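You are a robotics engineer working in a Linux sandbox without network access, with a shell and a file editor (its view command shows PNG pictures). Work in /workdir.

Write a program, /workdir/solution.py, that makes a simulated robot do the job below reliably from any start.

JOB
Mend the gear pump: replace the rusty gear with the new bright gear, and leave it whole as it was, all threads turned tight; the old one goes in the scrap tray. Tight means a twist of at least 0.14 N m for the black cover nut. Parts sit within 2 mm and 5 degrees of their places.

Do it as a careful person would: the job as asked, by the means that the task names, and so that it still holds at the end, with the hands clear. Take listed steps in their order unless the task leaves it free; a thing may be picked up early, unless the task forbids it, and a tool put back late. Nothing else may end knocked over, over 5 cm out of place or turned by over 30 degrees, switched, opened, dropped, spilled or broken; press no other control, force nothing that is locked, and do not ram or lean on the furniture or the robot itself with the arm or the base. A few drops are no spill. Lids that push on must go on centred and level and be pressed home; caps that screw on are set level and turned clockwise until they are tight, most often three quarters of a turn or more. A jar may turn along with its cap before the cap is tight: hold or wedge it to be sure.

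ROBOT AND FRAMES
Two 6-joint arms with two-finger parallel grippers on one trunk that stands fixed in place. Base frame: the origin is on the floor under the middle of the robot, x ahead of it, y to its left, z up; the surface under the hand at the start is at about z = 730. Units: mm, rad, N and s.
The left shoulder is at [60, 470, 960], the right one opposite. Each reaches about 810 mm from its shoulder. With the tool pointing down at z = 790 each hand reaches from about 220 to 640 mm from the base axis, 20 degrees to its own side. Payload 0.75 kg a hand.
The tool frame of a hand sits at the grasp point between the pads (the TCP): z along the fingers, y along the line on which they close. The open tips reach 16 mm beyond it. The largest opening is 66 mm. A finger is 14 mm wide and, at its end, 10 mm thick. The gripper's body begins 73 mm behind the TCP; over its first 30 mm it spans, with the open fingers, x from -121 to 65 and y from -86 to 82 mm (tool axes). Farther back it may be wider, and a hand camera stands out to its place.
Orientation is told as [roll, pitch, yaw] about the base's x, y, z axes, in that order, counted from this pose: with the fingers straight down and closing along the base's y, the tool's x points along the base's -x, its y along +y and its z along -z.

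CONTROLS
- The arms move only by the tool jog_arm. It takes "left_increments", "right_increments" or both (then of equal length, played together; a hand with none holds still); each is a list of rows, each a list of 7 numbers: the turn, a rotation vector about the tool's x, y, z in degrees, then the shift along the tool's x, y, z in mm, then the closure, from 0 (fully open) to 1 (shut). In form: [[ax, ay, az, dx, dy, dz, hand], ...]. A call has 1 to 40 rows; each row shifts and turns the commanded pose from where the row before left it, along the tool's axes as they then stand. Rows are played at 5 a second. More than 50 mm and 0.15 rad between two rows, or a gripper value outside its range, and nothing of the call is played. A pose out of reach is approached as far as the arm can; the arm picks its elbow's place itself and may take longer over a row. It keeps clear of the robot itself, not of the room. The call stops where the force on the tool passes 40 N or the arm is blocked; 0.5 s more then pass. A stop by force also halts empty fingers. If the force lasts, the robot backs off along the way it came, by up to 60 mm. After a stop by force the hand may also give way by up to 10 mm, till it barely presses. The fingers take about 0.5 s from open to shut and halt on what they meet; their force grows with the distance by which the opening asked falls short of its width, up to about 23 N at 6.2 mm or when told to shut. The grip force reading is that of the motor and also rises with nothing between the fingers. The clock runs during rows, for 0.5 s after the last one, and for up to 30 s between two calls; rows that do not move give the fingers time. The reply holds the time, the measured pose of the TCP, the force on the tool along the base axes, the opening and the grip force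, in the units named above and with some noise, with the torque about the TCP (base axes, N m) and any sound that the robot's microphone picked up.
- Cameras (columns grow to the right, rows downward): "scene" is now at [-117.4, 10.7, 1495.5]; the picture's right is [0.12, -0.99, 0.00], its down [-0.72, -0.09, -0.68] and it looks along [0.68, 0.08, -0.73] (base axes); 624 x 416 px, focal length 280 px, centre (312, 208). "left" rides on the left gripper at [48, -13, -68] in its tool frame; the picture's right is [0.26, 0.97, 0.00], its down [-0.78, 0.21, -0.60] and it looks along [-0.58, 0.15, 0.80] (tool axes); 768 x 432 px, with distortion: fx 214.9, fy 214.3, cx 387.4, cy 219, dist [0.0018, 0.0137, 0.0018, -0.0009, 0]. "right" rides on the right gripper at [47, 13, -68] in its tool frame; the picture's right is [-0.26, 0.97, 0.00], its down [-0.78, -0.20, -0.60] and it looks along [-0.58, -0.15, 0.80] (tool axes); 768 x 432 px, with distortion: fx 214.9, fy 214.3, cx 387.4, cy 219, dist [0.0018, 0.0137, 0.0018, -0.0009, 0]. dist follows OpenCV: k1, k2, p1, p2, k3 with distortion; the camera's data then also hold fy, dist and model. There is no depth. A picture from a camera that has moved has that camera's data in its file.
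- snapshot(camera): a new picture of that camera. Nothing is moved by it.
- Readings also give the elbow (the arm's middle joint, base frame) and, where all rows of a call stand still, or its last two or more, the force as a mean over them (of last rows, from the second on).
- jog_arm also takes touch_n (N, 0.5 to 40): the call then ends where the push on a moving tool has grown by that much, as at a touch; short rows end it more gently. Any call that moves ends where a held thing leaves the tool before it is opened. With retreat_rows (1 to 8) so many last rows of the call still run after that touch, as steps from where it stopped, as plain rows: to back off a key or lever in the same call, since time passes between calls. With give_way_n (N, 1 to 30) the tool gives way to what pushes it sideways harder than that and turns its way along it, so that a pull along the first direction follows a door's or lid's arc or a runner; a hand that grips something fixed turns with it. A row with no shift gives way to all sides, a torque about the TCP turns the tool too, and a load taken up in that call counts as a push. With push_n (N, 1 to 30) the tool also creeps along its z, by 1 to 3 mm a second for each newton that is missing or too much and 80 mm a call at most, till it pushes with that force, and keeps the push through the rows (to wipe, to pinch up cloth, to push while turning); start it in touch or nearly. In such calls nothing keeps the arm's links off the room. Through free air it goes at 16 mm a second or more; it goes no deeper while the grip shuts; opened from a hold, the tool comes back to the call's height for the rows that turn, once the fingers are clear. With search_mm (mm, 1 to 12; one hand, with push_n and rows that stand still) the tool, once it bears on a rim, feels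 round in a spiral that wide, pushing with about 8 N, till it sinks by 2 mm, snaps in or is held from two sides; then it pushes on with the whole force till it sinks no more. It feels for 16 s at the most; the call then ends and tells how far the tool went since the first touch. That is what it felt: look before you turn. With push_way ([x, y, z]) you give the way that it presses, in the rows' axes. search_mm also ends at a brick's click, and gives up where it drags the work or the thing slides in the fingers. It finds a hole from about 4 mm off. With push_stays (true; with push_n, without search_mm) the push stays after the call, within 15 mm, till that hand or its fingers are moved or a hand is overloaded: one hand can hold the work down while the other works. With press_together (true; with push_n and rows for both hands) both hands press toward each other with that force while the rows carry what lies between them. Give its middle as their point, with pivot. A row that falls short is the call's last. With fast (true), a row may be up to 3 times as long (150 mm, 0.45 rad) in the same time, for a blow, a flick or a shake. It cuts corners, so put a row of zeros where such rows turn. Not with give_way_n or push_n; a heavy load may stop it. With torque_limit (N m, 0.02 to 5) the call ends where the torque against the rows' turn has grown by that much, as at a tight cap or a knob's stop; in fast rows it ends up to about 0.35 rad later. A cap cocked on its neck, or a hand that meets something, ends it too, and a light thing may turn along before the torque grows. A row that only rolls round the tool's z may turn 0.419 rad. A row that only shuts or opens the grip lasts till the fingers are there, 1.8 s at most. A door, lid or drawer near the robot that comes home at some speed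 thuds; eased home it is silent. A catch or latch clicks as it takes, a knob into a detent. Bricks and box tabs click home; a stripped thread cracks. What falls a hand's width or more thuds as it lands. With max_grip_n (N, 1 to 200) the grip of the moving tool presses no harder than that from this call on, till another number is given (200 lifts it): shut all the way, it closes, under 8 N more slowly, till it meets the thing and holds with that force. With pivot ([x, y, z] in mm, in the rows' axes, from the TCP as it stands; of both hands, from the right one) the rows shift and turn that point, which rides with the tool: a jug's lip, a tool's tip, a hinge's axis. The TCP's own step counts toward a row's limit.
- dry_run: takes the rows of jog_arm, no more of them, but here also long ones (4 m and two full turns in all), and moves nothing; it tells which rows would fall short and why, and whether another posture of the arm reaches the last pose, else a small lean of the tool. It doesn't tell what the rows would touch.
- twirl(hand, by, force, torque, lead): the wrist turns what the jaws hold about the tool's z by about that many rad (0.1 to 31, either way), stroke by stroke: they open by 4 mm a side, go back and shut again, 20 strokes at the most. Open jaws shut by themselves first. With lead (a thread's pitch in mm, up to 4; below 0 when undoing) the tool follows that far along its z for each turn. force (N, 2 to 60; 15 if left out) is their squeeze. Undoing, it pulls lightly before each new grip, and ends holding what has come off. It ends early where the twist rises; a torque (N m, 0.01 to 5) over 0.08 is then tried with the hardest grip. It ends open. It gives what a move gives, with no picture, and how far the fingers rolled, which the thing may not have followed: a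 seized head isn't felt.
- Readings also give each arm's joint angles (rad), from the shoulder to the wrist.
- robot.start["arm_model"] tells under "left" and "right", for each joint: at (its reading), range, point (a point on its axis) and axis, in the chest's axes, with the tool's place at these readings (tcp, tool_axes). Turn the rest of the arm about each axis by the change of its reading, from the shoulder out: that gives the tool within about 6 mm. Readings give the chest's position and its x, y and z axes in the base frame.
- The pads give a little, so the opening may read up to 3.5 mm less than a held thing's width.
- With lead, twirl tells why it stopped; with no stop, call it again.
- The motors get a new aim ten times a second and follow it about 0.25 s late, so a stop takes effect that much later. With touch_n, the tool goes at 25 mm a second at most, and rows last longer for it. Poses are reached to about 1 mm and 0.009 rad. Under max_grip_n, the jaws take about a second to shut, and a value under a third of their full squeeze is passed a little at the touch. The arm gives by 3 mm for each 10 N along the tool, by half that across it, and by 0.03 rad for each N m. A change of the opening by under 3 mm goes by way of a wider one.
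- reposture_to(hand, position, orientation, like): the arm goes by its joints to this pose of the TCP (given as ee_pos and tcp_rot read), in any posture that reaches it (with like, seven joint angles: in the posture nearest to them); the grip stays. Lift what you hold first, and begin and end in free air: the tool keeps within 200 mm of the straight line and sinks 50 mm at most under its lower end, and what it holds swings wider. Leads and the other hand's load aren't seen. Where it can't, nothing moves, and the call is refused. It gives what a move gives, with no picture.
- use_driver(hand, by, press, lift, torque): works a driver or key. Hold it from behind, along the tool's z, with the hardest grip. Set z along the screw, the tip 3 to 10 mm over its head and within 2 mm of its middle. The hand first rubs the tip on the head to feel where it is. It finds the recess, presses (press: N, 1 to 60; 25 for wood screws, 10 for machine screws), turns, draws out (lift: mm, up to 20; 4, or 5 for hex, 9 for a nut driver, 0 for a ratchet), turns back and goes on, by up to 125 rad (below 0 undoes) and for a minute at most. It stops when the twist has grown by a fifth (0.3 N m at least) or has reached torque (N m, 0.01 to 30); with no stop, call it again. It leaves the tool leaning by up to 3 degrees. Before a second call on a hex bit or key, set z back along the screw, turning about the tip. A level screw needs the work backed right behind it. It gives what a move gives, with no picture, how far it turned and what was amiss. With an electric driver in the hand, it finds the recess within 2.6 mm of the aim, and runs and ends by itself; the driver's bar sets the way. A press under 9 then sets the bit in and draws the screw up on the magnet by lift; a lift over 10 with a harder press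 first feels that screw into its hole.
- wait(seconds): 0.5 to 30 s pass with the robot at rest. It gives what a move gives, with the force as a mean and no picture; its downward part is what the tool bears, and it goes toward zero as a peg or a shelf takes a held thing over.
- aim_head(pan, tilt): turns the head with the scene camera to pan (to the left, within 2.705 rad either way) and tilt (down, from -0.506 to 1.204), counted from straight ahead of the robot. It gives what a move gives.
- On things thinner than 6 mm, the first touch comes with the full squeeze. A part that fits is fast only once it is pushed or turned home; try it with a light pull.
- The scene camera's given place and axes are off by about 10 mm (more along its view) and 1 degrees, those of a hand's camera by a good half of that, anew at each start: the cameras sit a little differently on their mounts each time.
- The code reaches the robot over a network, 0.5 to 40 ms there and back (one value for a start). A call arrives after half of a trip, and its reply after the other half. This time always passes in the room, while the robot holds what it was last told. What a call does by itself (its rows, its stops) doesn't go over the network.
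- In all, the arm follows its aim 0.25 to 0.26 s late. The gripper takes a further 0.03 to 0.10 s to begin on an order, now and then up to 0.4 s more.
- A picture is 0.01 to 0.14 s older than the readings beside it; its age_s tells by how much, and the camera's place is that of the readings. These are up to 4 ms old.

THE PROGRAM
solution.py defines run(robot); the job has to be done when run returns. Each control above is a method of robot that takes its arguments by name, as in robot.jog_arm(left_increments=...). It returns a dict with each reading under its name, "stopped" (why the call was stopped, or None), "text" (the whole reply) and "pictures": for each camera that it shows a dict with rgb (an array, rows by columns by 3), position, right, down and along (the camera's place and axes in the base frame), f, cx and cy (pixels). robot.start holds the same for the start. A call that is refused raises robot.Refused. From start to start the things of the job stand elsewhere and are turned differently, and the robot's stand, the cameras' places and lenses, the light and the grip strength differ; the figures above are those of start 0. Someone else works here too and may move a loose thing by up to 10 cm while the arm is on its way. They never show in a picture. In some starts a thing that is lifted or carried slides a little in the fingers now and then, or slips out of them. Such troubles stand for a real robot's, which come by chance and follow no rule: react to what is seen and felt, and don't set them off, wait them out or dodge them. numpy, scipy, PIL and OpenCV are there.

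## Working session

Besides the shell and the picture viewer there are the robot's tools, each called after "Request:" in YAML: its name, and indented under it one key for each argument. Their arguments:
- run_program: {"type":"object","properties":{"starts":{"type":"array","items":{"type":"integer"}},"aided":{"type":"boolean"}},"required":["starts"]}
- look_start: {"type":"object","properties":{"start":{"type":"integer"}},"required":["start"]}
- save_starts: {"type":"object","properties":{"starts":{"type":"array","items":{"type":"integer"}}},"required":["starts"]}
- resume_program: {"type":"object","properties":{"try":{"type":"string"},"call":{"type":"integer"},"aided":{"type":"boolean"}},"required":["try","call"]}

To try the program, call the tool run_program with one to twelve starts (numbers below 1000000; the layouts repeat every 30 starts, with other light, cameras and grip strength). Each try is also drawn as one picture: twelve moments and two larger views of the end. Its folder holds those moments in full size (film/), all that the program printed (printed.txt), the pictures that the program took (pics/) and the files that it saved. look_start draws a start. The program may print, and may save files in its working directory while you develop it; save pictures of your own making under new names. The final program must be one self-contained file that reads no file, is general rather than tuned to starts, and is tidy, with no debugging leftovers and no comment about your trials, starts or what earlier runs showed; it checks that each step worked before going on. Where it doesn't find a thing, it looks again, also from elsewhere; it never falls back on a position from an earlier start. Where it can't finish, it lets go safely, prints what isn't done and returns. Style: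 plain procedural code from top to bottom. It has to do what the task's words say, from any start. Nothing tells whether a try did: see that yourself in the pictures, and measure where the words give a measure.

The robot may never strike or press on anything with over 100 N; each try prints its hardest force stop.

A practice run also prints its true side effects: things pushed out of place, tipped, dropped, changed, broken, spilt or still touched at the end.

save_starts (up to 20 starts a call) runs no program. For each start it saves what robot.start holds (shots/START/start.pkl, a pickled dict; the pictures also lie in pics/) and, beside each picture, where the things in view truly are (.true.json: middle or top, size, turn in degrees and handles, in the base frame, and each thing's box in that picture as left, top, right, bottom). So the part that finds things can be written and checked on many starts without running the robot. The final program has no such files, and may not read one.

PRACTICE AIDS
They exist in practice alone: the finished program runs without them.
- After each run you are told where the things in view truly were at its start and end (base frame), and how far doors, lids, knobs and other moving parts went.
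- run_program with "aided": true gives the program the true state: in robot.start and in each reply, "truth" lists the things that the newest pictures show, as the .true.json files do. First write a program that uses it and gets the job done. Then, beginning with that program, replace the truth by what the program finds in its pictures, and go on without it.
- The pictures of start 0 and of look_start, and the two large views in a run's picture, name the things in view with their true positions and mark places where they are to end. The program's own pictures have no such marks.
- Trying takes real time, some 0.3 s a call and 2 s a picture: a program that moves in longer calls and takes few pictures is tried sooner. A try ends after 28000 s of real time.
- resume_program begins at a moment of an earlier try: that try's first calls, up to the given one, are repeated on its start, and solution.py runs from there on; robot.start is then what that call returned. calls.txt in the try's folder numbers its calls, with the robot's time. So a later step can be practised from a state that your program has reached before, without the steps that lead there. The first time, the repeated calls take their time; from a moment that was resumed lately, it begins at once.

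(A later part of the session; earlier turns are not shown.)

```bash
cd /workdir && cat src/d_handle.py
```

```text
# ---------------------------------------------------------------- finding loose parts

VIEWS = [((0, 0), 75, 0), ((-60, 0), 130, 0), ((0, -50), 120, -1.2), ((0, 50), 120, 1.2), ((50, 0), 120, 0), ((-90, -60), 120, 0.6)]


def over_pump(name, margin=1):
    return beside(middle_of(name, WORLD['parts'][name]), WORLD['pump'], (31, 58)) < margin


def floors(name):
    """The heights at which a part that was lost or moved may stand."""
    kind, heights = kind_of(name), [foot_of(name, WORLD['parts'][name])[2], table_z()]
    if kind == 'gear':
        heights += [table_z() + 5, table_z() + 20]
    if name != 'tray' and over_pump(name, 60):
        heights += [WORLD['pump'][2, 3] + z for z in {'nut': (TABLE + 8, COVER_TOP, STUD_TOP), 'gear': (0, 28, SHAFT_TOP),
                                                      'housing': (0, 28, STUD_TOP), 'cover': (HOUSING_TOP, STUD_TOP)}[kind]]
    return [z for k, z in enumerate(heights) if all(abs(z - other) > 3 for other in heights[:k])]


def may_be(name, pose):
    """Whether a part can be at a pose: not in the air, not where a like part stands, and a nut not in another part's hole."""
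    kind, foot = kind_of(name), foot_of(name, pose)
    for key, other in {**WORLD['parts'], **WORLD['fitted']}.items():
        if key != name and kind_of(key) == kind and norm((middle_of(key, other) - foot)[:2]) < KINDS[kind]['half'][0] + 3.5:
            return False
        if kind == 'nut' and key in WORLD['parts'] and kind_of(key) in ('gear', 'housing', 'cover'):
            if beside(foot, other, KINDS[kind_of(key)]['half']) < 1 and foot[2] < table_z() + 10:
                return False
    return foot[2] < table_z() + 32 or beside(foot, WORLD['pump'], (31, 58)) < 30


def sight(h, name, half, picture=None):
    """Where a loose part is, within so far of its last known place, by one picture; or None."""
    picture, view, last = picture or hand_picture(h), inv(camera(h)), WORLD['parts'][name]
    picture['hidden'] |= load_mask(h, picture)
    kind, middle = kind_of(name), middle_of(name, last)
    found = [item for floor in floors(name)[:1 if half < 30 else None]
             for item in see_part(name, picture, view, np.r_[middle[:2], floor], half) if may_be(name, item[1])]
    if kind != 'tray' and not any(share > 0.8 for share, _ in found):
        askew = [] if kind == 'gear' else see_on_side(name, picture, view, np.r_[middle[:2], table_z()], half)
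        for z in [middle[2]] if half < 30 else [table_z() + 18] + [WORLD['pump'][2, 3] + 40] * int(over_pump(name, 60)):
            askew += [] if kind == 'nut' else see_tumbled(name, picture, view, np.r_[middle[:2], z], half)
        found += [(share - 0.1, pose if tilt_of(pose) > 0.09 else flat(*pose[:3, 3], yaw_of(pose)))
                  for share, pose in askew if may_be(name, pose)]
    #D say('sight', name, [(round(float(c), 2), put(inv(WORLD['pump']), middle_of(name, p)), round(57.3 * yaw_of(p)), round(57.3 * tilt_of(p))) for c, p in sorted(found, key=lambda item: -item[0])][:2], truth(name))
    if not found:
        return None
    _, pose = max(found, key=lambda item: 100 * item[0] - 0.2 * norm((middle_of(name, item[1]) - middle)[:2])
                  - 2 * abs(wrap(yaw_of(item[1]) - yaw_of(last), period(name))))
    WORLD['parts'][name] = pose
    return pose


def agreed(name, lying):
    """Of the lying gears that several pictures seem to show, the one that they agree on, or None."""
    lying = [(score, pose) for score, pose in lying
             if may_be(name, pose) and beside(middle_of(name, pose), WORLD['pump'], (31, 58)) > 5]
    rated = []
    for score, pose in lying:
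        votes = [vote for vote, other in lying
                 if norm(middle_of(name, other) - middle_of(name, pose)) < 9 and abs(other[:3, 2] @ pose[:3, 2]) > 0.97]
        if len(votes) > 1 and score > 0.33:
            rated.append((3 * score + sum(votes), pose))
    #D say('lying', name, [(round(float(c), 2), put(inv(WORLD['pump']), middle_of(name, p))) for c, p in sorted(rated, key=lambda item: -item[0])][:8], truth(name))
    return max(rated, key=lambda item: item[0])[1] if rated else None


def look_round(h, name, views):
    """Look for a loose part round its last known place, from several sides. Tells whether it was seen."""
    last, lying = WORLD['parts'][name], []
    top = middle_of(name, last) + (0, 0, KINDS[kind_of(name)]['height'] / 2)
    for by, distance, yaw in views:
        pose = view_pose(h, np.r_[max(top[0] + by[0], 215), top[1] + by[1], top[2]], distance, yaw)
        while pose is not None and clearance(pose, OPENING, name) < 10:
            pose = within_reach(h, raised(pose, 15))
        if arrives(h, pose, width=None if HAND[h]['load'] else OPENING):
            picture = hand_picture(h)
            if sight(h, name, 130, picture) is not None:
                return True
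            if kind_of(name) == 'gear':
                lying += see_lying(picture, inv(camera(h)), np.r_[top[:2], table_z()], 170)
    pose = agreed(name, lying) if lying else None
    WORLD['parts'][name] = last if pose is None else pose
    return pose is not None


def nearer_hand(place):
    return 'left' if span('left', place) < max(span('right', place), 590) else 'right'


def change_to(h):
    """Take the other hand out of this one's way."""
    withdraw('right' if h == 'left' else 'left')


def search_bench(name):
    last = WORLD['parts'][name][:3, 3]
    places = [np.array([x, WORLD['pump'][1, 3] + y, table_z()]) for x in (300, 490) for y in (220, 50, -120, -290)]
    for place in sorted(places, key=lambda place: norm(place - last)):
        WORLD['parts'][name] = frame(place)
        change_to(nearer_hand(place))
        if look_round(nearer_hand(place), name, VIEWS[1:4]):
            return
    raise Trouble('the %s is not to be seen' % name)


# ---------------------------------------------------------------- picking up and setting down

def grips(name, phase=0.0, leans=(0,)):
    """The poses of the hand, in a part's frame, at which it can hold the part."""
    kind = KINDS[kind_of(name)]
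    pads = np.array([0.0, 0.0, kind['pads']])
    yaws = phase + np.arange(kind['turns']) * period(name) - np.pi / 2 * (kind['turns'] == 1)
    return [hand_pose(kind['grip'] - pads, yaw) @ pitch(lean) @ frame(-pads) for lean in leans for yaw in yaws]


def all_grips(name):
    """Grips that only have to do for moving a part, and for righting it if it lies on its side."""
    part, leans = WORLD['parts'][name], np.arange(6) * 0.12
    if kind_of(name) in ('nut', 'gear'):
        if tilt_of(part) < 0.1:
            return grips(name, TOOTH / 2 * (kind_of(name) == 'gear'), leans)
        askew = [grip for phase in (0, period(name) / 2) for grip in grips(name, phase, (0, -0.3, -0.6, -0.8, -1.0, -1.2, -1.5))]
        return askew + [flip(name) @ grip for grip in askew]
    if tilt_of(part) > 1.2:
        middle = [inv(on_side(name)) @ hand_pose((0, 0, 58), yaw) @ pitch(lean) for yaw in (-np.pi / 2, np.pi / 2) for lean in leans[:3]]
    else:
        middle = grips(name, 0, leans) + grips(name, np.pi, leans)
    return [flat(0, along) @ grip for along in (0, -16, 16, -30, 34) for grip in middle]


def best_grip(h, name, choices, goal):
    """Of these grips the one with most room round it that the arm reaches, also at a goal. Without a goal it must have room."""
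    part, kind, rated = WORLD['parts'][name], kind_of(name), []
    for grip in choices:
        pose = part @ grip
        failures = sum(apart(pose, other) < 15 for other in WORLD['failed grips'])
        if pose[2, 2] > -0.65 or abs(pose[2, 1]) > (0.33 if kind in ('nut', 'gear') else 0.6) or goal is None and failures > 2:
            continue
        room, leans = clearance(pose, KINDS[kind]['opening'], name), np.array([tilt_of(pose), tilt_of(grip)])
        cost = 30 * leans.sum() + 20 * leans @ leans + 60 * abs(pose[2, 1]) + 15 * failures + 0.5 * abs(grip[1, 3])
        if kind != 'nut' and over_pump(name):
            rated.append((cost + 30 * abs(wrap(yaw_of(inv(WORLD['pump']) @ pose) + np.pi / 2)), grip))
        elif room > 1 or goal is not None or over_pump(name):
            rated.append((cost - 2 * min(room, 15) + (40 - 3 * room) * (room < 1) + 4 * abs(wrap(yaw_of(pose) - facing(h, part[:3, 3])))
                          - 6 * pose[0, 0] * (part[0, 3] > 450), grip))
    places = [part]
    if goal is not None and part[2, 2] > 0.995:
        places.append(flat(*goal, yaw_of(part) + facing(h, goal) - facing(h, part[:3, 3])))
    for _, grip in sorted(rated, key=lambda item: item[0]):
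        if all(reaches(h, raised(place @ grip, up)) for place in places for up in (0, 45)):
            return grip
    return None


def rise(h, by, step=12.0):
    glide(h, within_reach(h, raised(tool(h), by)), step=step, free=False)


def open_and_rise(h):
    jaws(h, KINDS[kind_of(HAND[h]['load'])]['opening'])
    HAND[h]['load'] = None
    rise(h, 45)


def let_go(h):
    slacken(h)
    part = tool(h) @ HAND[h]['held']
    open_and_rise(h)
    return part


def holding(h):
    """Check by feel and by sight that the part is still in the hand, and note how it sits there."""
    hand = HAND[h]
    if hand['load'] and abs(hand['width'] - hand['load width']) > 3.5:
        #D hand_picture(h); say('LOST', hand['load'], rel(h), truth(hand['load']))
        WORLD['parts'][hand['load']] = flat(*tool(h)[:2, 3], table_z(), yaw_of(tool(h) @ hand['held']))
        open_and_rise(h)
    if hand['load']:
        held = see_load(h, hand_picture(h))
        hand['held'] = hand['held'] if held is None else held
    return hand['load'] is not None


def take(h, name, part):
    """Note that the jaws hold a part that is at this pose. The face that is towards the hand counts as its top."""
    held = inv(tool(h)) @ part
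    if held[2, 2] > 0:
        held = held @ flip(name)
    HAND[h].update({'load': name, 'held': shifted(held, (0, -middle_of(name, held)[1], 0)), 'load width': HAND[h]['width']})
    WORLD['parts'].pop(name, None)


def close_in(h, name, grip, choices):
    """Bring the open jaws round a loose part. Tells whether they are there."""
    kind, part = KINDS[kind_of(name)], WORLD['parts'][name]
    planned, middle = part @ grip, middle_of(name, part)
    slant = -planned[2, 1] * planned[:2, 1] / (1 - planned[2, 1] ** 2)
    top = max(corners_of(name, part)[:, 2].max(), (WORLD['pump'][2, 3] + STUD_TOP - 10) * over_pump(name))
    if not arrives(h, shifted(planned, np.r_[slant, 1] * (top + 30 - planned[2, 3])), width=kind['opening'], step=20):
        WORLD['failed grips'].append(planned)
        return False
    near = sight(h, name, 25)
    if near is None and norm(middle - WORLD['missed at']) > 6:    # it is gone, unless a new look shows it here again
        WORLD['missed at'] = middle
        return False
    pose = planned if near is None else min((near @ other for other in choices), key=lambda other: apart(other, planned))
    if norm(gap(pose, planned)[:2]) > 8 or apart(pose, planned) > 25:
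        return False
    sink(h, pose, across=0.7, slant=slant)
    #D say('at grip', name, gap(pose, tool(h)) * U, rel(h))
    slacken(h)
    if gap(pose, tool(h))[2] > -min(0.4 * kind['height'], 7):
        return True
    WORLD['failed grips'].append(pose)
    rise(h, 45)
    return False


def failed_near(name):
    return [norm(pose[:2, 3] - middle_of(name, WORLD['parts'][name])[:2]) < 45 for pose in WORLD['failed grips']]


def room_round(name, grip):
    return clearance(WORLD['parts'][name] @ grip, KINDS[kind_of(name)]['opening'], name)


def drags(h, name):
    """Ways to draw a part clear with shut fingers on top of it, or in its pocket: the worth, the hand's first pose and the shift."""
    part, found = WORLD['parts'][name], []
    corners = corners_of(name, part)
    if tilt_of(part) > 1.2:
        tip = np.r_[middle_of(name, part)[:2], corners[:, 2].max()]
    else:
        tip = put(part, (*SHAFTS[1], 14) if name == 'housing' else (0, 0, KINDS[kind_of(name)]['height']))
    boxes = [(box, half) for box, half, top in obstacles(name) if top > corners[:, 2].min() + 3]

    def gaps(by):
        return np.array([(abs(put(inv(box), corners + by)[:, :2]) - half).max(1).min() for box, half in boxes])

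    def fits(pose, by):
        return clearance(shifted(pose, by), 0, name) > 2 and reaches(h, shifted(pose, by + (0, 0, 45)))

    hands = [hand_pose(tip, k * np.pi / 4) @ pitch(lean) @ flat(0, 0, -16) for lean in (0, 0.3) for k in (0, -1, 1, -2, 2, -3, 3, 4)]
    hands = [pose for pose in hands + [leaned(h, pose, 0.2, 16) for pose in hands[:8]] if fits(pose, np.zeros(3))]
    for heading in yaw_of(part) + np.arange(12) * np.pi / 6:
        for length in (15, 30, 50, 70, 90):
            by = length * np.array([np.cos(heading), np.sin(heading), 0])
            pose = next((pose for pose in hands if fits(pose, by)), None)
            if pose is None or (gaps(by) < np.minimum(gaps(0), 5) - 2).any():
                break
            WORLD['parts'][name] = shifted(part, by)
            grip = best_grip(h, name, all_grips(name), None)
            if grip is not None:
                found.append((min(room_round(name, grip), 14) - 15 * tilt_of(grip) - 0.08 * length, pose, by))
    WORLD['parts'][name] = part
    return found


def drag(h, name, pose, by):
    if arrives(h, raised(pose, 35), width=0):
        pressing = sink(h, raised(pose, -8), across=1.0)
        if gap(pose, tool(h))[2] > -12:
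            goal = at_height(shifted(pose, by + (not pressing) * 10 * by / norm(by)), tool(h)[2, 3] - 5 * pressing)
            glide(h, goal, step=4, free=False)
            #D say('dragged', name, by, pressing, gap(goal, tool(h)) * U, HAND[h]['force'])
            WORLD['failed grips'] = [other for other, near in zip(WORLD['failed grips'], failed_near(name)) if not near]
            WORLD['parts'][name] = shifted(WORLD['parts'][name], by)
        rise(h, 45)


def pick_up(h, name, choices=None, goal=None):
    """Try to take a loose part. Gives None if this arm has no grip on it, else whether the hand has it."""
    if span(h, WORLD['parts'][name][:3, 3]) > 760:
        return None
    if not look_round(h, name, VIEWS):
        search_bench(name)
        return False
    choices = choices or all_grips(name)
    grip = best_grip(h, name, choices, goal)
    if grip is None:
        return None
    hemmed_in = room_round(name, grip) < 0 or sum(failed_near(name)) > 2
    ways = drags(h, name) if hemmed_in and foot_of(name, WORLD['parts'][name])[2] < table_z() + 12 else []
    if ways:
        drag(h, name, *max(ways, key=lambda way: way[0])[1:])
        return False
    if not close_in(h, name, grip, choices):
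        return False
    if not -3 < jaws(h, 0) - np.ptp(corners_of(name, inv(grip))[:, 1]) < 1.7:
        #D say('bad width', HAND[h]['width'], np.ptp(corners_of(name, inv(grip))[:, 1]))
        WORLD['failed grips'].append(tool(h))
        jaws(h, KINDS[kind_of(name)]['opening'])
        rise(h, 45)
        return False
    part = WORLD['parts'][name]
    lift = 15 + max(WORLD['pump'][2, 3] + STUD_TOP - foot_of(name, part)[2], 0) * over_pump(name)
    take(h, name, part)
    if holding(h):
        rise(h, lift, step=5.0)
    return holding(h)


def bringing(h, spot, yaw):
    """The pose of the hand, turned so, at which its load stands at a spot, or will tip upright once let go; or None."""
    held = HAND[h]['held']
    pose = flat(*spot, yaw - yaw_of(inv(held))) @ inv(held)
    lean = np.arccos(np.clip(-pose[2, 2], -1, 1))
    most = 1.3 if lean > 2 else 0.65
    if lean > most:
        axis = np.cross(pose[:3, 2], (0, 0, -1))
        pose = frame(axes=turn(axis / norm(axis) * (lean - most)) @ pose[:3, :3])
        pose = shifted(pose, spot - foot_of(HAND[h]['load'], pose @ held))
    return within_reach(h, pose, held[2, 3])


def best_yaw(h, spot, heading):
    """The turn of the hand at which it has room to stand its load at a spot; a slab is laid at its heading, if it is given one."""
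    name, held = HAND[h]['load'], HAND[h]['held']
    if kind_of(name) == 'nut':
        wish, weight = 0, 10
    elif kind_of(name) == 'gear' or heading is None:
        wish, weight = facing(h, spot), 3
    else:
        wish, weight = yaw_of(inv(held)) + heading, 40

    def cost(by):
        pose = bringing(h, spot, wish + by)
        if pose is None:
            return np.inf
        return weight * abs(by) + 60 * tilt_of(pose @ held) - 2 * min(clearance(pose, KINDS[kind_of(name)]['opening'], None), 10)

    return wish + min(np.arange(-10, 11) * 0.3, key=cost)


def set_down(h, choose=parking_place, heading=np.pi / 2):
    """Stand the held part at a place chosen so, or at another if something is in the way. Gives False if it slipped out."""
    name = HAND[h]['load']
    for _ in range(4):
        spot = choose(h, name)
        yaw = best_yaw(h, spot, heading)
        there = arrives(h, bringing(h, spot + (0, 0, 25), yaw))
        if not holding(h):
            return False
        for allowed in (4, 9) if there else ():
            sink(h, bringing(h, spot - (0, 0, 30), yaw), across=1.0, press=4.0)
            if not holding(h):
                return False
            part = tool(h) @ HAND[h]['held']
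            #D say('set down', name, foot_of(name, part) - spot, 57.3 * tilt_of(part), rel(h))
            if foot_of(name, part)[2] < spot[2] + allowed + 20 * (tilt_of(part) > 0.5):
                let_go(h)
                WORLD['parts'][name] = flat(*foot_of(name, part)[:2], spot[2], yaw_of(part))
                return True
        taken, grid = WORLD['bench']
        taken[norm((grid - spot)[..., :2], axis=-1) < 15] = 1
        rise(h, 25)
        if not holding(h):
            return False
    raise Trouble('there is no place to set the %s down' % name)


def bring_near(name):
    """Move a part that the left hand cannot take upright to a place where it can."""
    place = WORLD['parts'][name][:3, 3]
    for h in ('left', 'right') if span('left', place) < max(span('right', place), 615) else ('right', 'left'):
        change_to(h)
        got = pick_up(h, name, goal=parking_place(h, name))
        if got:
            set_down(h)
        if got is not None:
            return


def get_hold(name, choices):
    """Take a part with the left hand, wherever it has got to."""
    for _ in range(16):
        got = None
        if over_pump(name) or span('left', WORLD['parts'][name][:3, 3]) < 590:
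            change_to('left')
            got = pick_up('left', name, choices)
        if got:
            return
        if got is None:
            bring_near(name)
    raise Trouble('the %s could not be picked up' % name)


def turning_place(h, name):
    wish = put(WORLD['pump'], (-115, 138, 0))
    return bare_spot((54, 90), lambda places: norm((places - wish)[:, :2], axis=1))


def turn_over(h):
    """Put the held cover down, take it by one end, stand it on the other and let it tip over."""
    ends = [flat(0, 0, 0, end) @ flat(0, -33) @ grips('cover', 0, [-0.62])[0] for end in (0, np.pi)]
    if set_down(h, turning_place, 0) and pick_up(h, 'cover', ends):
        HAND[h]['held'] = HAND[h]['held'] @ flip('cover')
        set_down(h, turning_place, None)


def park(name, choices):
    for _ in range(5):
        if not HAND['left']['load']:
            get_hold(name, choices)
        if set_down('left'):
            return
    raise Trouble('the %s could not be put aside' % name)
```

```bash
cd /workdir && cat src/c_task.py
```

```text
# ---------------------------------------------------------------- the bench

REST = {'left': hand_pose((260, 380, 960), -1.0), 'right': hand_pose((270, -340, 960), 1.0)}
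BENCH_TOP = 730.0
BENCH_MIDDLE = np.array([430.0, 40.0])
GAZES = [(0.1, 0.85), (0.35, 0.8), (-0.25, 0.8), (0.1, 0.7)]


def table_z():
    return WORLD['pump'][2, 3] + TABLE


def on_pump(x, y, z, yaw=0.0):
    """An upright pose of the hand, in the pump's frame."""
    return WORLD['pump'] @ hand_pose((x, y, z), yaw)


def scene_picture():
    picture = snap('scene')
    picture['hidden'] = np.zeros(picture['image'].shape[:2], np.uint8)
    axes = Rot.from_matrix(np.c_[picture['right'], picture['down'], picture['along']]).as_matrix()
    picture['view'] = inv(WORLD['scene fix'] @ frame(picture['position'], axes))
    return picture


def spot_from_head(colour, height, size):
    """Look for a patch of that colour and size on the bench, turning the head until it is seen."""
    for gaze in [None] + GAZES:
        if gaze:
            call('aim_head', pan=gaze[0], tilt=gaze[1])
        picture = scene_picture()
        found = find_patch(picture, picture['view'], np.r_[BENCH_MIDDLE - (0, 70), height], 300, colour, *size)
        if found is not None:
            return found
    return None


def survey():
    """Note where the bench is bare, where the tray and the carton stand, and what the hands have to keep off."""
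    for h in HAND:
        withdraw(h)
    picture = scene_picture()
    for name, colour, height, size in (('tray', red, 22, (112, 96, 50)), ('carton', teal, 15, (60, 54, 35))):
        found = spot_from_head(colour, table_z() + height, size)
        if found is not None:
            WORLD['parts'][name] = at_height(found, table_z())
    colours, seen, grid = plan_view(picture, picture['view'], np.r_[WORLD['pump'][:2, 3], table_z() + 110], 270, 2.0)
    WORLD['tall'] = [(flat(*middle), (22, 22), table_z() + 150)
                     for middle, _, long, short, _ in patches(opened((yellow(colours) > 0.5) & seen, 3), grid)
                     if long > 30 and short < 42 and beside(np.r_[middle, 0], WORLD['pump'], (31, 58)) > 25]
    colours, seen, grid = plan_view(picture, picture['view'], np.r_[BENCH_MIDDLE, table_z()], 540, 3.0)
    colours = np.log(cv2.GaussianBlur(colours, (0, 0), 1.0) + 8)
    tints = np.dstack([colours[..., 0] - colours[..., 1], colours[..., 1] - colours[..., 2], colours[..., 1]])
    wood = np.median(tints[seen & (abs(grid[..., 0] - 380) < 130) & (abs(grid[..., 1] - 40) < 300)], axis=0)
    taken = opened((abs(tints - wood) > (0.1, 0.13, 0.6)).any(2) | ~seen, 4)
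    WORLD['bench'] = taken, grid
    unknown = opened(taken, 9) & (grid[..., 0] < 560)
    for box, half, _ in obstacles():
        unknown &= beside(grid, box, half) > 80
    for row, column, rows, columns, _ in cv2.connectedComponentsWithStats(opened(unknown, 7).T)[2][1:]:
        low, high = grid[row, column, :2], grid[row + rows - 1, column + columns - 1, :2]
        WORLD['tall'].append((flat(*(low + high) / 2), (high - low) / 2, table_z() + 125))
    #D say('tall', [(t[:2, 3] - WORLD['pump'][:2, 3], half) for t, half, _ in WORLD['tall']])


def obstacles(skip=None):
    """Boxes that the hands keep off, the robot's own deck among them: pose, half sizes and the height of the top."""
    pump = WORLD['pump']
    boxes = [(pump, (31, 58), pump[2, 3] + STUD_TOP + 2), (pump @ flat(-44, 0), (14, 36), pump[2, 3] - 8),
             (pump, (50, 86), table_z() + 8), (np.eye(4), (188, 700), table_z() + 122)] + WORLD['tall']
    for name, pose in WORLD['parts'].items():
        kind, middle = KINDS[kind_of(name)], middle_of(name, pose)
        top = corners_of(name, pose)[:, 2].max()
        if name == 'tray':
            boxes += [(pose, kind['half'], table_z() + 4)] + [(pose @ flat(*way * (43, 53)), (46, 56) - abs(way) * (43, 53), top)
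                                                              for way in circle(1, count=4)[1]]
        elif name != skip:
            boxes.append((flat(*middle, yaw_of(pose)), kind['half'], top))
    return boxes


def beside(points, pose, half):
    """Level distance from points to a box."""
    return norm(np.maximum(abs(put(inv(pose), points)[..., :2]) - half, 0), axis=-1)


def clearance(pose, opening, skip):
    """How near the open hand comes to the things on the bench, or its body to the bench itself; below 0 where it is in them."""
    back = np.array([0.0, 10, 20, 35, 50, 80])
    fingers = [np.c_[x * (7 + 0.25 * back), y * (opening / 2 + 4 + 0.36 * back), 16 - back] for x in (-1, 1) for y in (-1, 1)]
    body = put(pose, [(x, y, -73) for x in (-30, 30) for y in (-86, -43, 43, 86)] + [(65, y, -68) for y in (-25, 25)]
               + [(x, y, -98) for x in (-60, -90, -121) for y in (-25, 25)]
               + [(x, y, z) for x in (-45, 45) for y in (-40, 0, 40) for z in (-130, -165, -200, -235)])
    points = np.vstack([put(pose, np.vstack(fingers)), body])
    gaps = np.vstack([np.c_[abs(put(inv(box), points)[:, :2]) - half, points[:, 2] - top]
                      for box, half, top in obstacles(skip) if top > pose[2, 3] - 17] + [(99, 99, 99)])
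    return min(body[:, 2].min() - table_z() - 5, (norm(np.maximum(gaps, 0), axis=1) + np.minimum(gaps.max(1), 0)).min())


def bare_spot(half, cost):
    """The cheapest place at which a box of these half sizes would stand on bare bench."""
    taken, grid = WORLD['bench']
    for box, size, _ in obstacles():
        taken = taken | (beside(grid, box, size) < 1)
    free = cv2.dilate(taken, np.ones((2 * (half[0] // 3) + 1, 2 * (half[1] // 3) + 1), np.uint8)) == 0
    free &= grid[..., 0] > 258
    for box, size, _ in WORLD['tall']:
        free &= beside(grid + (30, 0, 0), box, np.add(size, 95)) > 0
    room = 3 * cv2.distanceTransform(free.astype(np.uint8), cv2.DIST_L2, 3)[free]
    if not free.any():
        raise Trouble('there is no room on the bench')
    places = grid[free]
    return places[np.argmin(cost(places) + 3 * np.maximum(10 - room, 0) + 9 * np.maximum(span('left', places) - 570, 0))]


def span(h, places):
    return norm(places[..., :2] - HAND[h]['points'][0, :2], axis=-1)


def parking_place(h, name):
    """A bare place for a part, within reach of this hand and of the left one; a gear is put where both hands reach it."""
    kind = kind_of(name)
    half = {'nut': (18, 27), 'gear': (33, 33)}.get(kind, (63, 54))
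    if kind == 'gear' or h == 'right':
        return bare_spot(half, lambda places: np.maximum(span('right', places), 504 + 0.1 * span('right', places))
                         + 2 * np.maximum(80 - beside(places, WORLD['pump'], (31, 58)), 0))
    wish = put(WORLD['pump'], {'housing': (-120, 90, 0), 'cover': (-120, 176, 0), 'nut': (-125, 250, 0)}[kind])
    return bare_spot(half, lambda places: norm((places - wish)[:, :2] * (1, 3), axis=1)
                     + 8 * (kind == 'nut') * np.maximum(wish[1] - places[:, 1] - 8, 0))


# ---------------------------------------------------------------- moving about

def route(h, pose, extra):
    """Poses that lead to a pose, high enough over all that stands near the way."""
    if pose is None:
        raise Trouble('a place is out of reach of the %s hand' % h)
    hand, now = HAND[h], tool(h)
    hang, girth = 18, 69
    if hand['load']:
        hang = max(hang - 4, *(p[2, 3] - foot_of(hand['load'], p @ hand['held'])[2] for p in (now, pose))) + 4
        girth = max(girth, norm(corners_of(hand['load'], hand['held'])[:, :2], axis=1).max() + 20)
    lean = np.sin(max(tilt_of(now), tilt_of(pose)))
    way, high = np.linspace(now[:3, 3], pose[:3, 3], 25), max(now[2, 3], pose[2, 3])
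    if norm((way[-1] - way[0])[:2]) > 12 or norm(gap(pose, now)[3:]) > 0.2:
        for box, half, top in obstacles():
            distance = beside(way, box, half).min()
            if distance < 135 + 60 * lean:
                high = max(high, top + 12 + max(hang + 15 * lean if distance < girth else -65, 125 * lean - 65))
    poses = [within_reach(h, at_height(p, high + extra)) for p in (now, pose)]
    if any(p is None for p in poses):
        raise Trouble('the %s hand cannot get to %s' % (h, pose[:3, 3].round()))
    return poses + [pose]


def travel(h, pose, **options):
    """Go to a pose; by a higher way if something is met. The move ends where a load slips out."""
    for extra in (0, 40):
        if not glide(h, *route(h, pose, extra), **options) or HAND[h]['load'] and not holding(h):
            return
    raise Trouble('the way of the %s hand is blocked' % h)


def arrives(h, pose, **options):
    """Go to a pose that there may be no way to."""
    try:
        travel(h, pose, **options)
    except Trouble:
        #D say('no way', traceback.format_exc()[-120:])
        return False
    return True


def withdraw(h):
    if norm(gap(REST[h], tool(h))[:3]) > 30:
        travel(h, REST[h], step=40)
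        if not HAND[h]['load']:
            jaws(h, OPENING)


def facing(h, place):
    """The turn of the hand at which its camera is on the shoulder's side."""
    way = outward(h, place)
    return np.arctan2(way[1], way[0])


def view_pose(h, place, distance, yaw):
    return within_reach(h, hand_pose(place + (0, 0, distance), yaw), distance)


# ---------------------------------------------------------------- getting ready

def learn_camera(h):
    for place in ((300, 220, 900), (330, 200, 930), (290, 150, 890)):
        glide(h, hand_pose(np.multiply(place, (1, 1 if h == 'left' else -1, 1)), 0), step=40)
        shots = []
        for width in (14, 40, OPENING):
            jaws(h, width, rest=4)
            shots.append((snap(h), HAND[h]['width']))
        share = locate_camera(h, shots)
        #D say('fingers', h, share, HAND[h]['mount'][:3, 3])
        if share > 0.6:
            return
    raise Trouble('the %s camera does not show its fingers' % h)


def find_pump():
    for h in HAND:
        glide(h, REST[h], step=40)
    cover = spot_from_head(gold, BENCH_TOP - TABLE + COVER_TOP, (113, 63, 50))
    if cover is None:
        raise Trouble('the pump is not to be seen')
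    WORLD['pump'] = raised(cover, -COVER_TOP)
    WORLD['pump guess'] = six_of(WORLD['pump'])[[0, 1, 2, 5]]


def learn_arm(h, views):
    """Look at the pump from all sides, to learn how the arm truly stands."""
    learn_camera(h)
    for x, y, distance, yaw in views:
        pose = view_pose(h, put(WORLD['pump'], (x, y, COVER_TOP)), distance, yaw + yaw_of(WORLD['pump']))
        if pose is not None:
            travel(h, pose)
            look_at_pump(h, rough=len(HAND[h]['views']) < 3, learn=True)
    if len(HAND[h]['views']) < len(views) // 2:
        raise Trouble('the %s camera does not show the pump' % h)


def get_ready():
    WORLD.update({'on pump': {'housing', 'cover'}, 'parts': {}, 'fitted': {}, 'tall': [], 'failed grips': [],
                  'missed at': np.zeros(3), 'scene fix': np.eye(4)})
    find_pump()
    rough = WORLD['pump']
    learn_arm('left', [(-35, 0, 96, 0), (-60, 60, 66, -0.8), (-5, 60, 61, -1.57), (-70, 10, 46, 0), (-10, 30, 46, 0.2),
                       (-25, -20, 56, 0.8), (0, -30, 51, 1.57), (0, -20, 46, -0.4)])
    withdraw('left')
    learn_arm('right', [(0, 0, 130, 0.6), (10, 0, 100, 0), (0, -30, 100, 1.57), (-20, -30, 70, 0.9), (0, -20, 90, -0.8),
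                        (-80, -40, 80, 0.3)])
    WORLD['scene fix'] = frame(WORLD['pump'][:3, 3] - rough[:3, 3])
    survey()
```

```bash
cd /workdir && cat src/e_job.py
```

```text
# ---------------------------------------------------------------- the nuts

NUTS = ['first nut', 'second nut', 'third nut']
SIXTH = np.pi / 3
STROKE = 5 * SIXTH
NUT_GRIP = COVER_TOP + 20.5
THREAD = 12 * np.pi    # about how far a nut turns from the top of its stud to the cover
TIGHT = 0.18    # as read at the wrist, whose own friction is a part of it


def over_stud(h, stud, height, yaw=None):
    yaw = yaw_of(inv(WORLD['pump']) @ tool(h)) if yaw is None else yaw
    return within_reach(h, on_pump(*stud, height, yaw), 12)


def wrist_room(h, way):
    """How far the wrist can still turn counter-clockwise (way 1) or clockwise (way -1)."""
    return 2.92 - way * wrist_sense(h) * HAND[h]['q'][5]


def comes_up(h):
    """Pull lightly at what the jaws hold."""
    hand = HAND[h]
    low, aim, slope = tool(h)[2, 3], hand['aim'], forward(h, hand['q'], True)[1][2, 1]
    for k in range(1, 9):
        play(h, [aim + np.eye(6)[1] * 4 * k / slope])
        if hand['force'][2] < -8:
            break
        if tool(h)[2, 3] > low + 3:
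            hand['way'] = np.eye(6)[1] * np.sign(slope)
            recall_aim(h, hand['way'] != 0, 1)
            return True
    play(h, [aim])
    return False


def new_stroke(h, stud, height, angle):
    """Open the jaws, turn them round the nut and shut them again, with their tips clear of the cover."""
    if norm(gap(over_stud(h, stud, height), tool(h))[:3]) > 7:
        slacken(h)
        glide(h, at_height(tool(h), WORLD['pump'][2, 3] + NUT_GRIP + 35), step=12, free=False)
        jaws(h, 24)
        roll(h, angle)
        glide(h, over_stud(h, stud, height + 16), step=12)
        sink(h, over_stud(h, stud, height))
    else:
        slacken(h, over_stud(h, stud, height), width=22)
        roll(h, angle)
    for _ in range(4):
        pose = over_stud(h, stud, height)
        settle(h, pose, across=1.2, along=2, tilt=0.03, tries=3)
        slacken(h, pose, width=0)
        if -3 < gap(pose, tool(h))[2] < 2.3:
            return abs(HAND[h]['width'] - 12.5) < 3
        #D say('regrip', gap(pose, tool(h))[:3])
        jaws(h, 22)
    return False


def has_left_stud(h, name):
    """Look for a nut that the jaws keep missing. If it is not on its stud, it counts as loose from here on."""
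    back, seat = tool(h), WORLD['fitted'].pop(name)
    WORLD['parts'][name] = seat
    if not look_round(h, name, VIEWS) or norm(gap(WORLD['parts'][name], seat)[:2]) > 5:
        return True
    del WORLD['parts'][name]
    WORLD['fitted'][name] = seat
    travel(h, back, width=24)
    look_at_pump(h)
    return False


def unscrew(h, name, stud, turned=0.0):
    """Turn a nut off its stud and lift it."""
    travel(h, over_stud(h, stud, NUT_GRIP + 35, 0), width=24)
    look_at_pump(h)
    misses = 0
    for _ in range(18):
        if not new_stroke(h, stud, NUT_GRIP + 5 * min(turned / THREAD, 1), -SIXTH * min((wrist_room(h, -1) + 0.1) // SIXTH, 5)):
            rise(h, 25)
            misses += 1
            if misses % 2 == 0 and has_left_stud(h, name):
                return
            continue
        angle = min(STROKE, wrist_room(h, 1))
        roll(h, angle)
        turned += angle
        #D say('turned', np.degrees(turned), HAND[h]['width'], rel())
        grip = (inv(WORLD['pump']) @ tool(h))[2, 3] - STUD_TOP + 2
        if turned > 0.7 * THREAD and comes_up(h):
            del WORLD['fitted'][name]
            take(h, name, tool(h) @ inv(hand_pose((0, 0, grip), 0)))
            rise(h, 12)
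            holding(h)
            return
    raise Trouble('the %s does not come off' % name)


def start_nut(h, stud):
    """Set the held nut on a stud and give it its first turn. Tells whether the thread has taken it."""
    hand = HAND[h]
    spot = put(WORLD['pump'], (*stud, STUD_TOP))
    travel(h, bringing(h, spot + (0, 0, 25), 0))
    roll(h, wrist_room(h, 1))
    for by in ((0, 0), (0, 0), (1.5, 0), (-1.5, 0), (0, 1.5), (0, -1.5), (0, 0)):
        if not holding(h):
            return False
        look_at_pump(h)
        yaw = yaw_of(tool(h))
        glide(h, bringing(h, spot + (*by, 9), yaw), step=8)
        sink(h, bringing(h, spot + (*by, -8), yaw), step=2.0, press=4.0)
        #D say('nut on stud', six_of(inv(WORLD['pump']) @ tool(h) @ hand['held'])[:3] - (*stud, 0), hand['force'])
        slacken(h, push=6)
        roll(h, -STROKE, pace=0.2, torque_limit=0.15)
        #D say('first turn', rel(), hand['force'], hand['width'])
        slacken(h)
        if not comes_up(h):
            hand['load'] = None
            return True
        rise(h, 12)
        roll(h, wrist_room(h, 1))
    return False


def twist_tight(h, flats, steps):
    """Turn the nut on in small steps until it is firm or forces the jaws apart. Gives the twist that it stood, or 0."""
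    hand, twists = HAND[h], [0.0]
    while len(twists) <= steps and wrist_room(h, -1) > -0.1:
        roll(h, -0.035)
        twists.append(hand['torque'][2])
        if np.mean(twists[-2:]) > 0.25 or len(twists) > 2 and hand['width'] > flats + 1.0:
            #D say('twists', np.array(twists), flats, hand['width'], rel())
            return np.convolve(twists, (0.5, 0.5)).max()
    #D say('twists fail', np.array(twists), flats, hand['width'], rel())
    return 0.0


def screw_home(h, name, stud):
    """Run a nut down its stud until it has stood the twist in two grips. Gives that twist and how far the nut went."""
    hand, turned, twists, misses = HAND[h], STROKE, [0.0, 0.0], 0
    widths = [hand['width']]
    while len(twists) < 26 and sorted(twists[-3:])[-2] < TIGHT:
        firm, flats = twists[-1] >= TIGHT, np.median(widths[:6])
        slip = np.clip(0.16 * (widths[-1] - flats - 0.2), 0, 0.3)    # the jaws part as they ride up the nut's corners
        back = slip + SIXTH * min((wrist_room(h, 1) + 0.1 - slip) // SIXTH, 1 if firm else 5)
        twists.append(0.0)
        if not new_stroke(h, stud, NUT_GRIP + max(5 - 6 * turned / THREAD, 0), back):
            rise(h, 25)
            misses += 1
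            if misses % 2 == 0 and has_left_stud(h, name):
                return 0.0, turned
            continue
        before = hand['q'][5]
        if firm or roll(h, -min(STROKE, wrist_room(h, -1) - 0.1), pace=0.2, torque_limit=0.13):
            twists[-1] = twist_tight(h, flats, 12 if firm else 20)
        turned += abs(hand['q'][5] - before)
        widths.append(hand['width'])
        #D say('run down', np.degrees(turned), HAND[h]['width'], rel(), HAND[h]['torque'][2])
    slacken(h)
    jaws(h, 24)
    rise(h, 35)
    return sorted(twists[-3:])[-2], turned


def fit_nut(h, name, stud):
    """Screw a nut on. One that jams on its way down is taken off and set on anew."""
    for _ in range(6):
        get_hold(name, grips(name))
        if start_nut(h, stud):
            WORLD['fitted'][name] = WORLD['pump'] @ flat(*stud, COVER_TOP)
            twist, turned = screw_home(h, name, stud)
            if name in WORLD['fitted'] and turned > 0.7 * THREAD:
                if twist < TIGHT:
                    break
                print('The %s stands %.2f N m, as read at the wrist.' % (name, twist))
                return
            if name in WORLD['fitted']:
                unscrew(h, name, stud, THREAD - turned)
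        if HAND[h]['load']:
            park(name, grips(name))
    raise Trouble('the %s does not get tight' % name)


# ---------------------------------------------------------------- housing, cover and gears

TRIALS = [(0, 0, 0), (0, 0, 0), (1.2, 0, 1), (-1.2, 0, -1), (0, 1.2, -1), (0, -1.2, 1), (1.5, 1.5, 2), (-1.5, -1.5, -2),
          (-1.5, 1.5, 2), (1.5, -1.5, -2)]


def take_off(name):
    WORLD['parts'][name] = WORLD['fitted'].pop(name)
    WORLD['on pump'].discard(name)
    park(name, grips(name))


def seat_pose(h, seat):
    """The pose of the hand that puts its load on a seat, with the jaws closing across the pump."""
    hand = HAND[h]
    off = wrap(yaw_of(WORLD['pump']) - np.pi / 2 - yaw_of(seat @ inv(hand['held'])))
    return seat @ flat(0, 0, 0, off - wrap(off, period(hand['load']))) @ inv(hand['held'])


def lower_onto(h, seat, entry):
    """Work the held part down onto its seat, trying a little to each side wherever it sticks."""
    hand, spin = HAND[h], 0.07 if kind_of(HAND[h]['load']) == 'gear' else 0.008
    travel(h, raised(seat_pose(h, seat), max(entry, STUD_TOP - seat[2, 3] + WORLD['pump'][2, 3]) + 20))
    if not holding(h):
        return False
    look_at_pump(h)
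    level, trials, middle = entry + 6, list(TRIALS), seat
    while trials:
        dx, dy, da = trials.pop(0)
        aim = shifted(middle, (dx, dy, 0)) @ flat(0, 0, 0, da * spin)
        glide(h, raised(seat_pose(h, aim), level + 3), step=6, free=False)
        sink(h, raised(seat_pose(h, aim), -6))
        #D say('lowered', hand['load'], (dx, dy, da), gap(tool(h) @ hand['held'], seat) * U, hand['force'])
        if not holding(h):
            return False
        slacken(h)
        height = (tool(h) @ hand['held'])[2, 3] - seat[2, 3]
        #D say('   height', height, truth(hand['load']))
        if height < 2.5:
            return True
        if height < level - 10:
            trials, middle = list(TRIALS), aim
        level = height + 1
    return False


def sits(h, name, seat):
    """Look whether a part is on its seat."""
    WORLD['parts'][name] = seat
    pose = sight(h, name, 25)
    if pose is None or abs(gap(pose, seat)[:3]).max() > 3 or tilt_of(pose) > 0.05 or abs(wrap(gap(pose, seat)[5], period(name))) > 0.15:
        return False
    WORLD['fitted'][name] = seat
    del WORLD['parts'][name]
    return True


def fit(name, seat, entry, choices):
    for _ in range(8):
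        get_hold(name, choices)
        if name == 'cover' and is_face_down('left'):
            turn_over('left')
        elif lower_onto('left', seat, entry):
            let_go('left')
            if sits('left', name, seat):
                WORLD['on pump'].add(name)
                return
        elif HAND['left']['load']:
            rise('left', entry + 10, step=5.0)
            if holding('left'):
                park(name, choices)
    raise Trouble('the %s does not go on' % name)


def find_rusty(h):
    """The seat of the rusty gear, and the grip on a gear at which the jaws close across the pump there."""
    for y, yaw in ((0, -np.pi / 2), (0, 0), (-20, np.pi / 2), (20, -0.8)):
        travel(h, within_reach(h, on_pump(0, y, 85, yaw)), width=OPENING)
        view = inv(camera(h)) @ WORLD['pump']
        for _, pose in see_part('old gear', hand_picture(h), view, np.zeros(3), 40):
            for shaft in SHAFTS:
                if norm(pose[:3, 3] - (*shaft, 0)) < 5:
                    WORLD['fitted']['other gear'] = WORLD['pump'] @ flat(*(SHAFTS.sum(0) - shaft))
                    phase = TOOTH / 2 * round(wrap(-np.pi / 2 - yaw_of(pose), TOOTH) / (TOOTH / 2))
                    return WORLD['pump'] @ flat(*shaft, 0, yaw_of(pose)), grips('gear', phase)
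    raise Trouble('no rusty gear is to be seen in the pump')


def in_tray(name):
    return beside(middle_of(name, WORLD['parts'][name]), WORLD['parts']['tray'], (32, 42)) < 1


def tray_place(h, name):
    return np.r_[WORLD['parts']['tray'][:2, 3], table_z() + 4]


def tray_hand():
    return 'left' if span('left', WORLD['parts']['tray'][:3, 3]) < 660 else 'right'


def scrap(name):
    """Stand a gear in the tray; by way of the right hand if the tray is too far for the left."""
    for _ in range(8):
        h = tray_hand()
        for other in HAND:
            if other != h and HAND[other]['load']:
                set_down(other)
        change_to(h)
        if not HAND[h]['load']:
            got = pick_up(h, name, goal=tray_place(h, name))
            if got is None:
                bring_near(name)
            if not got:
                continue
        if not look_round(h, 'tray', VIEWS):
            search_bench('tray')
        elif span(h, tray_place(h, name)) < 690 or h == tray_hand():
            if set_down(h, tray_place) and look_round(h, name, VIEWS) and in_tray(name):
                #D say('scrapped', truth(name), truth('tray'))
                return
    raise Trouble('the old gear does not get into the tray')


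def keep_scrapped(name):
    """Look whether a gear lies in the tray, and put it there if it does not."""
    h = tray_hand()
    change_to(h)
    if not (look_round(h, 'tray', VIEWS) and look_round(h, name, VIEWS) and in_tray(name)):
        scrap(name)


# ---------------------------------------------------------------- the job

def clear_hand(h):
    """Put down what a hand holds, or let go of what it grips, and take the hand away."""
    hand = HAND[h]
    if hand['load']:
        try:
            set_down(h)
        except Trouble:
            sink(h, at_height(tool(h), table_z()))
            let_go(h)
    elif hand['closure'] == 1:
        slacken(h)
        jaws(h, min(hand['width'] + 12, OPENING))
        rise(h, 45)
    withdraw(h)


def clear_hands():
    for h in HAND:
        try:
            clear_hand(h)
        except (Trouble, LINK['robot'].Refused) as trouble:
            print('The %s hand could not be taken away: %s.' % (h, trouble))


def succeeds(step, *args):
    """Do a step that the later ones can do without."""
    try:
        step(*args)
    except Trouble as trouble:
        print('Going on, though %s.' % trouble)
        clear_hands()
        return False
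    return True


def find_new_gear():
    """Find the new gear and the tray, and see to it that the left hand can reach the gear."""
    parts = WORLD['parts']
    parts['new gear'] = raised(parts.get('carton', flat(*BENCH_MIDDLE, table_z())), KINDS['carton']['height'])
    if 'carton' not in parts:
        search_bench('new gear')
    if 'tray' not in parts:
        parts['tray'] = flat(*BENCH_MIDDLE, table_z())
        search_bench('tray')
    for _ in range(5):
        if span('left', parts['new gear'][:3, 3]) > 590:
            bring_near('new gear')
    change_to('left')


def mend(to_do):
    get_ready()
    find_new_gear()
    pump = WORLD['pump']
    seats = {'housing': pump, 'cover': raised(pump, HOUSING_TOP)}
    WORLD['fitted'].update(seats, **{name: pump @ flat(*stud, COVER_TOP) for name, stud in zip(NUTS, STUDS)})
    #D mark('ready')
    for name, stud in zip(NUTS, STUDS):
        unscrew('left', name, stud)
        park(name, grips(name))
    #D mark('nuts_off')
    take_off('cover')
    take_off('housing')
    to_do.remove('open the pump')
    #D mark('open')
    seat, choices = find_rusty('left')
    WORLD['parts']['old gear'] = seat
    get_hold('old gear', choices)
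    succeeds(scrap, 'old gear')
    #D mark('scrapped')
    fit('new gear', seat, SHAFT_TOP, choices)
    to_do.remove('fit the new gear')
    #D mark('gear_in')
    fit('housing', seats['housing'], STUD_TOP, grips('housing'))
    to_do.remove('fit the housing')
    #D mark('housing_on')
    fit('cover', seats['cover'], STUD_TOP - HOUSING_TOP, grips('cover'))
    to_do.remove('fit the cover')
    #D mark('cover_on')
    for name, stud in zip(NUTS, STUDS):
        if succeeds(fit_nut, 'left', name, stud):
            to_do.remove('tighten the ' + name)
    #D mark('nuts_on')
    keep_scrapped('old gear')
    to_do.remove('see the rusty gear into the tray')


def run(robot):
    to_do = ['open the pump', 'see the rusty gear into the tray', 'fit the new gear', 'fit the housing', 'fit the cover']
    to_do += ['tighten the ' + name for name in NUTS]
    set_up(robot)
    try:
        mend(to_do)
    except Exception as trouble:
        #D say(traceback.format_exc())
        print('Stopped: %s.' % trouble)
    clear_hands()
    print('Not done: %s.' % ', '.join(to_do) if to_do else 'The pump is mended.')
```

```bash
cd /workdir && cat dev/rl.py && cat dev/stops.py && python dev/stops.py 039 4 | head -40 && sed -n 50,72p runs/039_start307/calls.txt | cut -c1-260
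```

```text
import sys,pickle,numpy as np,cv2,glob,os,re,types
np.set_printoptions(precision=2,suppress=True,linewidth=220)
def lib():
    src=''.join(open(f).read() for f in sorted(glob.glob('/workdir/src/*.py')))
    m=types.ModuleType('S'); m.say=print; m.mark=lambda n:None; exec(compile(re.sub(r'#D ','',src),'lib','exec'),m.__dict__); open('/tmp/lib.py','w').write(src); return m
def folder(r): return r if os.path.isdir(str(r)) else sorted(glob.glob('/workdir/runs/%s*'%r))[0]
def load(r): return pickle.load(open(folder(r)+'/log.pkl','rb'))
def pic(S,e):
    hands,world=pickle.loads(e['state'])
    for h in hands: S.HAND[h].clear(); S.HAND[h].update(hands[h],views=[])
    S.WORLD.clear(); S.WORLD.update(world)
    c=e['args']['camera']; p=dict(e['reply']['pictures'][c]); p['rgb']=cv2.imdecode(p['rgb'],1); p['image']=p['rgb'].astype(np.float32)
    if c!='scene' and 'mount' in S.HAND[c]: S.hide_fingers(c,p)
    return p
def draw(S,p,view,sc=1.5,crop=(130,0,640,330)):
    l,t,r,b=crop; im=cv2.resize(p['rgb'][t:b,l:r,::-1].copy(),None,fx=sc,fy=sc,interpolation=cv2.INTER_CUBIC)
    f=lambda u:tuple((((u-[l,t]+.5)*sc-.5)*8).round().astype(int).tolist())
    if 'met' in p:
        P,E,ok=p['met']; U=S.project(p,S.put(view,P))
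        for u,e,o in zip(U,E,ok):
            cv2.circle(im,f(u),8,(0,255,0) if o else (0,0,255),-1,cv2.LINE_AA,3)
            if not o: cv2.line(im,f(u),f(e),(255,0,255),1,cv2.LINE_AA,3)
    return im
def sheet(ims,c,out='/tmp/a.png',labels=None):
    h=max(i.shape[0] for i in ims); w=max(i.shape[1] for i in ims)
    ims=[cv2.copyMakeBorder(np.ascontiguousarray(i),0,h-i.shape[0],0,w-i.shape[1],cv2.BORDER_CONSTANT) for i in ims]
    for i,l in zip(ims,labels or []): cv2.putText(i,str(l),(2,14),0,.5,(0,255,255),1)
    ims+=[ims[0]*0]*(-len(ims)%c); cv2.imwrite(out,np.vstack([np.hstack(ims[i:i+c]) for i in range(0,len(ims),c)]))
if __name__=='__main__':
    L=load(sys.argv[1]); a,b=int(sys.argv[2]),int(sys.argv[3]); h=sys.argv[4] if len(sys.argv)>4 else 'left'; mode=sys.argv[5] if len(sys.argv)>5 else 'c'
    S=lib(); pq=None
    for e in L:
        r=e['reply']
        if h+'_joint angles' not in r:
            if a<=e['n']<=b: print(e['n'],'snap',e['args']['camera'])
            continue
        q=np.array(r[h+'_joint angles'])[[0,1,3,4,5,6]]
        if a<=e['n']<=b:
            rows=e['args'].get(h+'_increments',[]); opt={k:v for k,v in e['args'].items() if 'increments' not in k}
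            if mode=='j': print(e['n'],e['stack'][-3:-1],len(rows),'q',q,'dq',np.round((q-(pq if pq is not None else q))*1000),'lag before',np.round((e['aim'][h]-(pq if pq is not None else q))*1000))
            else: print(e['n'],e['name'][:5],e['stack'][-2],len(rows),'P',e['tool'][h][:3,3].round(1),np.degrees(S.Rot.from_matrix(e['tool'][h][:3,:3]@S.DOWN).as_rotvec()).round(1),'F',r[h+'_ft_force'],'T',r[h+'_wrist_torque'],'w',r[h+'_grip_width'],r[h+'_grasp_force'],opt or '',r['stopped'] or '',[l for l in r['text'].split('\n') if not re.match('(time|left|right|chest|head|truth)',l)] or '')
        pq=q
import sys; sys.path.insert(0,'/workdir/dev'); from rl import *
S=lib()
for d in sorted(glob.glob('/workdir/runs/%s*'%sys.argv[1])):
    L=load(d); P=[pickle.loads(e['state'])[1]['pump'] for e in L if e.get('state') and 'pump' in pickle.loads(e['state'])[1]][-1]; k=0
    for e in L:
        st=e['reply'].get('stopped')
        if st and 'torque' not in st and 'twist' not in st:
            h='left' if 'left_increments' in e['args'] else 'right'; m=np.linalg.inv(P)@e['tool'][h]; k+=1
            if k<=int(sys.argv[2]): print(d[-3:],e['n'],h,'>'.join(x for x in e['stack'][:-1] if x not in('play','send','glide'))[-60:],m[:3,3].round(),'tilt %d yaw %d'%(np.degrees(S.tilt_of(m)),np.degrees(S.yaw_of(m))),e['reply'][h+'_ft_force'],st[:40])
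307 65 left pick_up>close_in>arrives>travel [112. 153. 116.] tilt 48 yaw -87 [-2.8, 0.4, -0.8] stopped in row 28 (left hand): the force
307 66 left pick_up>close_in>arrives>travel [115. 152. 116.] tilt 48 yaw -87 [-1.0, 2.9, 5.1] stopped in row 15 (left hand): the force
50 89.3 s snapshot
51 89.4 s snapshot
52 89.5 s snapshot
53 95.2 s jog_arm
54 95.2 s snapshot
55 105.0 s jog_arm
56 105.0 s snapshot
57 116.2 s jog_arm
58 116.3 s snapshot
59 129.3 s jog_arm
60 129.3 s snapshot
61 140.1 s jog_arm
62 140.1 s snapshot
63 150.2 s jog_arm
64 150.2 s snapshot
65 163.3 s jog_arm
66 167.2 s jog_arm
67 172.2 s jog_arm
68 172.2 s snapshot
69 173.0 s jog_arm
70 174.1 s jog_arm
71 175.3 s jog_arm
72 178.3 s jog_arm
```

```bash
cd /workdir && cat dev/final.py dev/build.py dev/full.py; ls dev; ls runs/039_start307 runs/039_start307/film | head -50
```

```text
import glob,re
src=''.join(open(f).read() for f in sorted(glob.glob('/workdir/src/*.py')))
src=''.join(l for l in src.splitlines(True) if not l.lstrip().startswith('#D '))
src=re.sub(r'\n{3,}(?=# -----)','\n\n\n',src).rstrip('\n')+'\n'
open('/workdir/solution.py','w').write(src); compile(src,'s','exec'); print(len(src.splitlines()),'lines')
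import sys,glob,zlib,base64,pickle,re
# usage: build.py experiment.py [mark.pkl]
src=''.join(open(f).read() for f in sorted(glob.glob('/workdir/src/*.py')))
src=re.sub(r'#D ','',src).replace('def run(robot)','def job(robot)')
blob=None
if len(sys.argv)>2:
    raw=open(sys.argv[2],'rb').read(); blob=base64.b64encode(zlib.compress(raw)).decode(); print('resume at call',pickle.loads(raw)[2])
open('/workdir/solution.py','w').write(src+open('/workdir/dev/hook.py').read()+'\n'+open(sys.argv[1]).read()+'\nRESUME = %r\n'%blob)
def main(robot): job(robot)
build.py
digest.py
drv30.py
e1.py
e10.py
e11.py
e12.py
e13.py
e14.py
e15.py
e16.py
e17.py
e18.py
e19.py
e2.py
e20.py
e21.py
e22.py
e23.py
e3.py
e4.py
e5.py
e6.py
e7.py
e8.py
e9.py
ed.py
final.py
fing.py
fing2.py
flip30.py
full.py
hook.py
kin.py
lib0.py
lying.py
lying_cases.py
mont.py
plan30.py
pump1.py
pump2.py
rl.py
shove_map.py
side.py
stops.py
tumbled.py
vis.py
runs/039_start307:
calls.txt
film
film.png
log.pkl
mark_cover_on.pkl
mark_gear_in.pkl
mark_housing_on.pkl
mark_nuts_off.pkl
mark_nuts_on.pkl
mark_open.pkl
mark_ready.pkl
mark_scrapped.pkl
notes.txt
pics
printed.txt
solution.py

runs/039_start307/film:
00_0s.png
01_47s.png
02_89s.png
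03_172s.png
04_263s.png
05_402s.png
06_653s.png
07_817s.png
08_1028s.png
09_1277s.png
10_1574s.png
11_1843s.png
```

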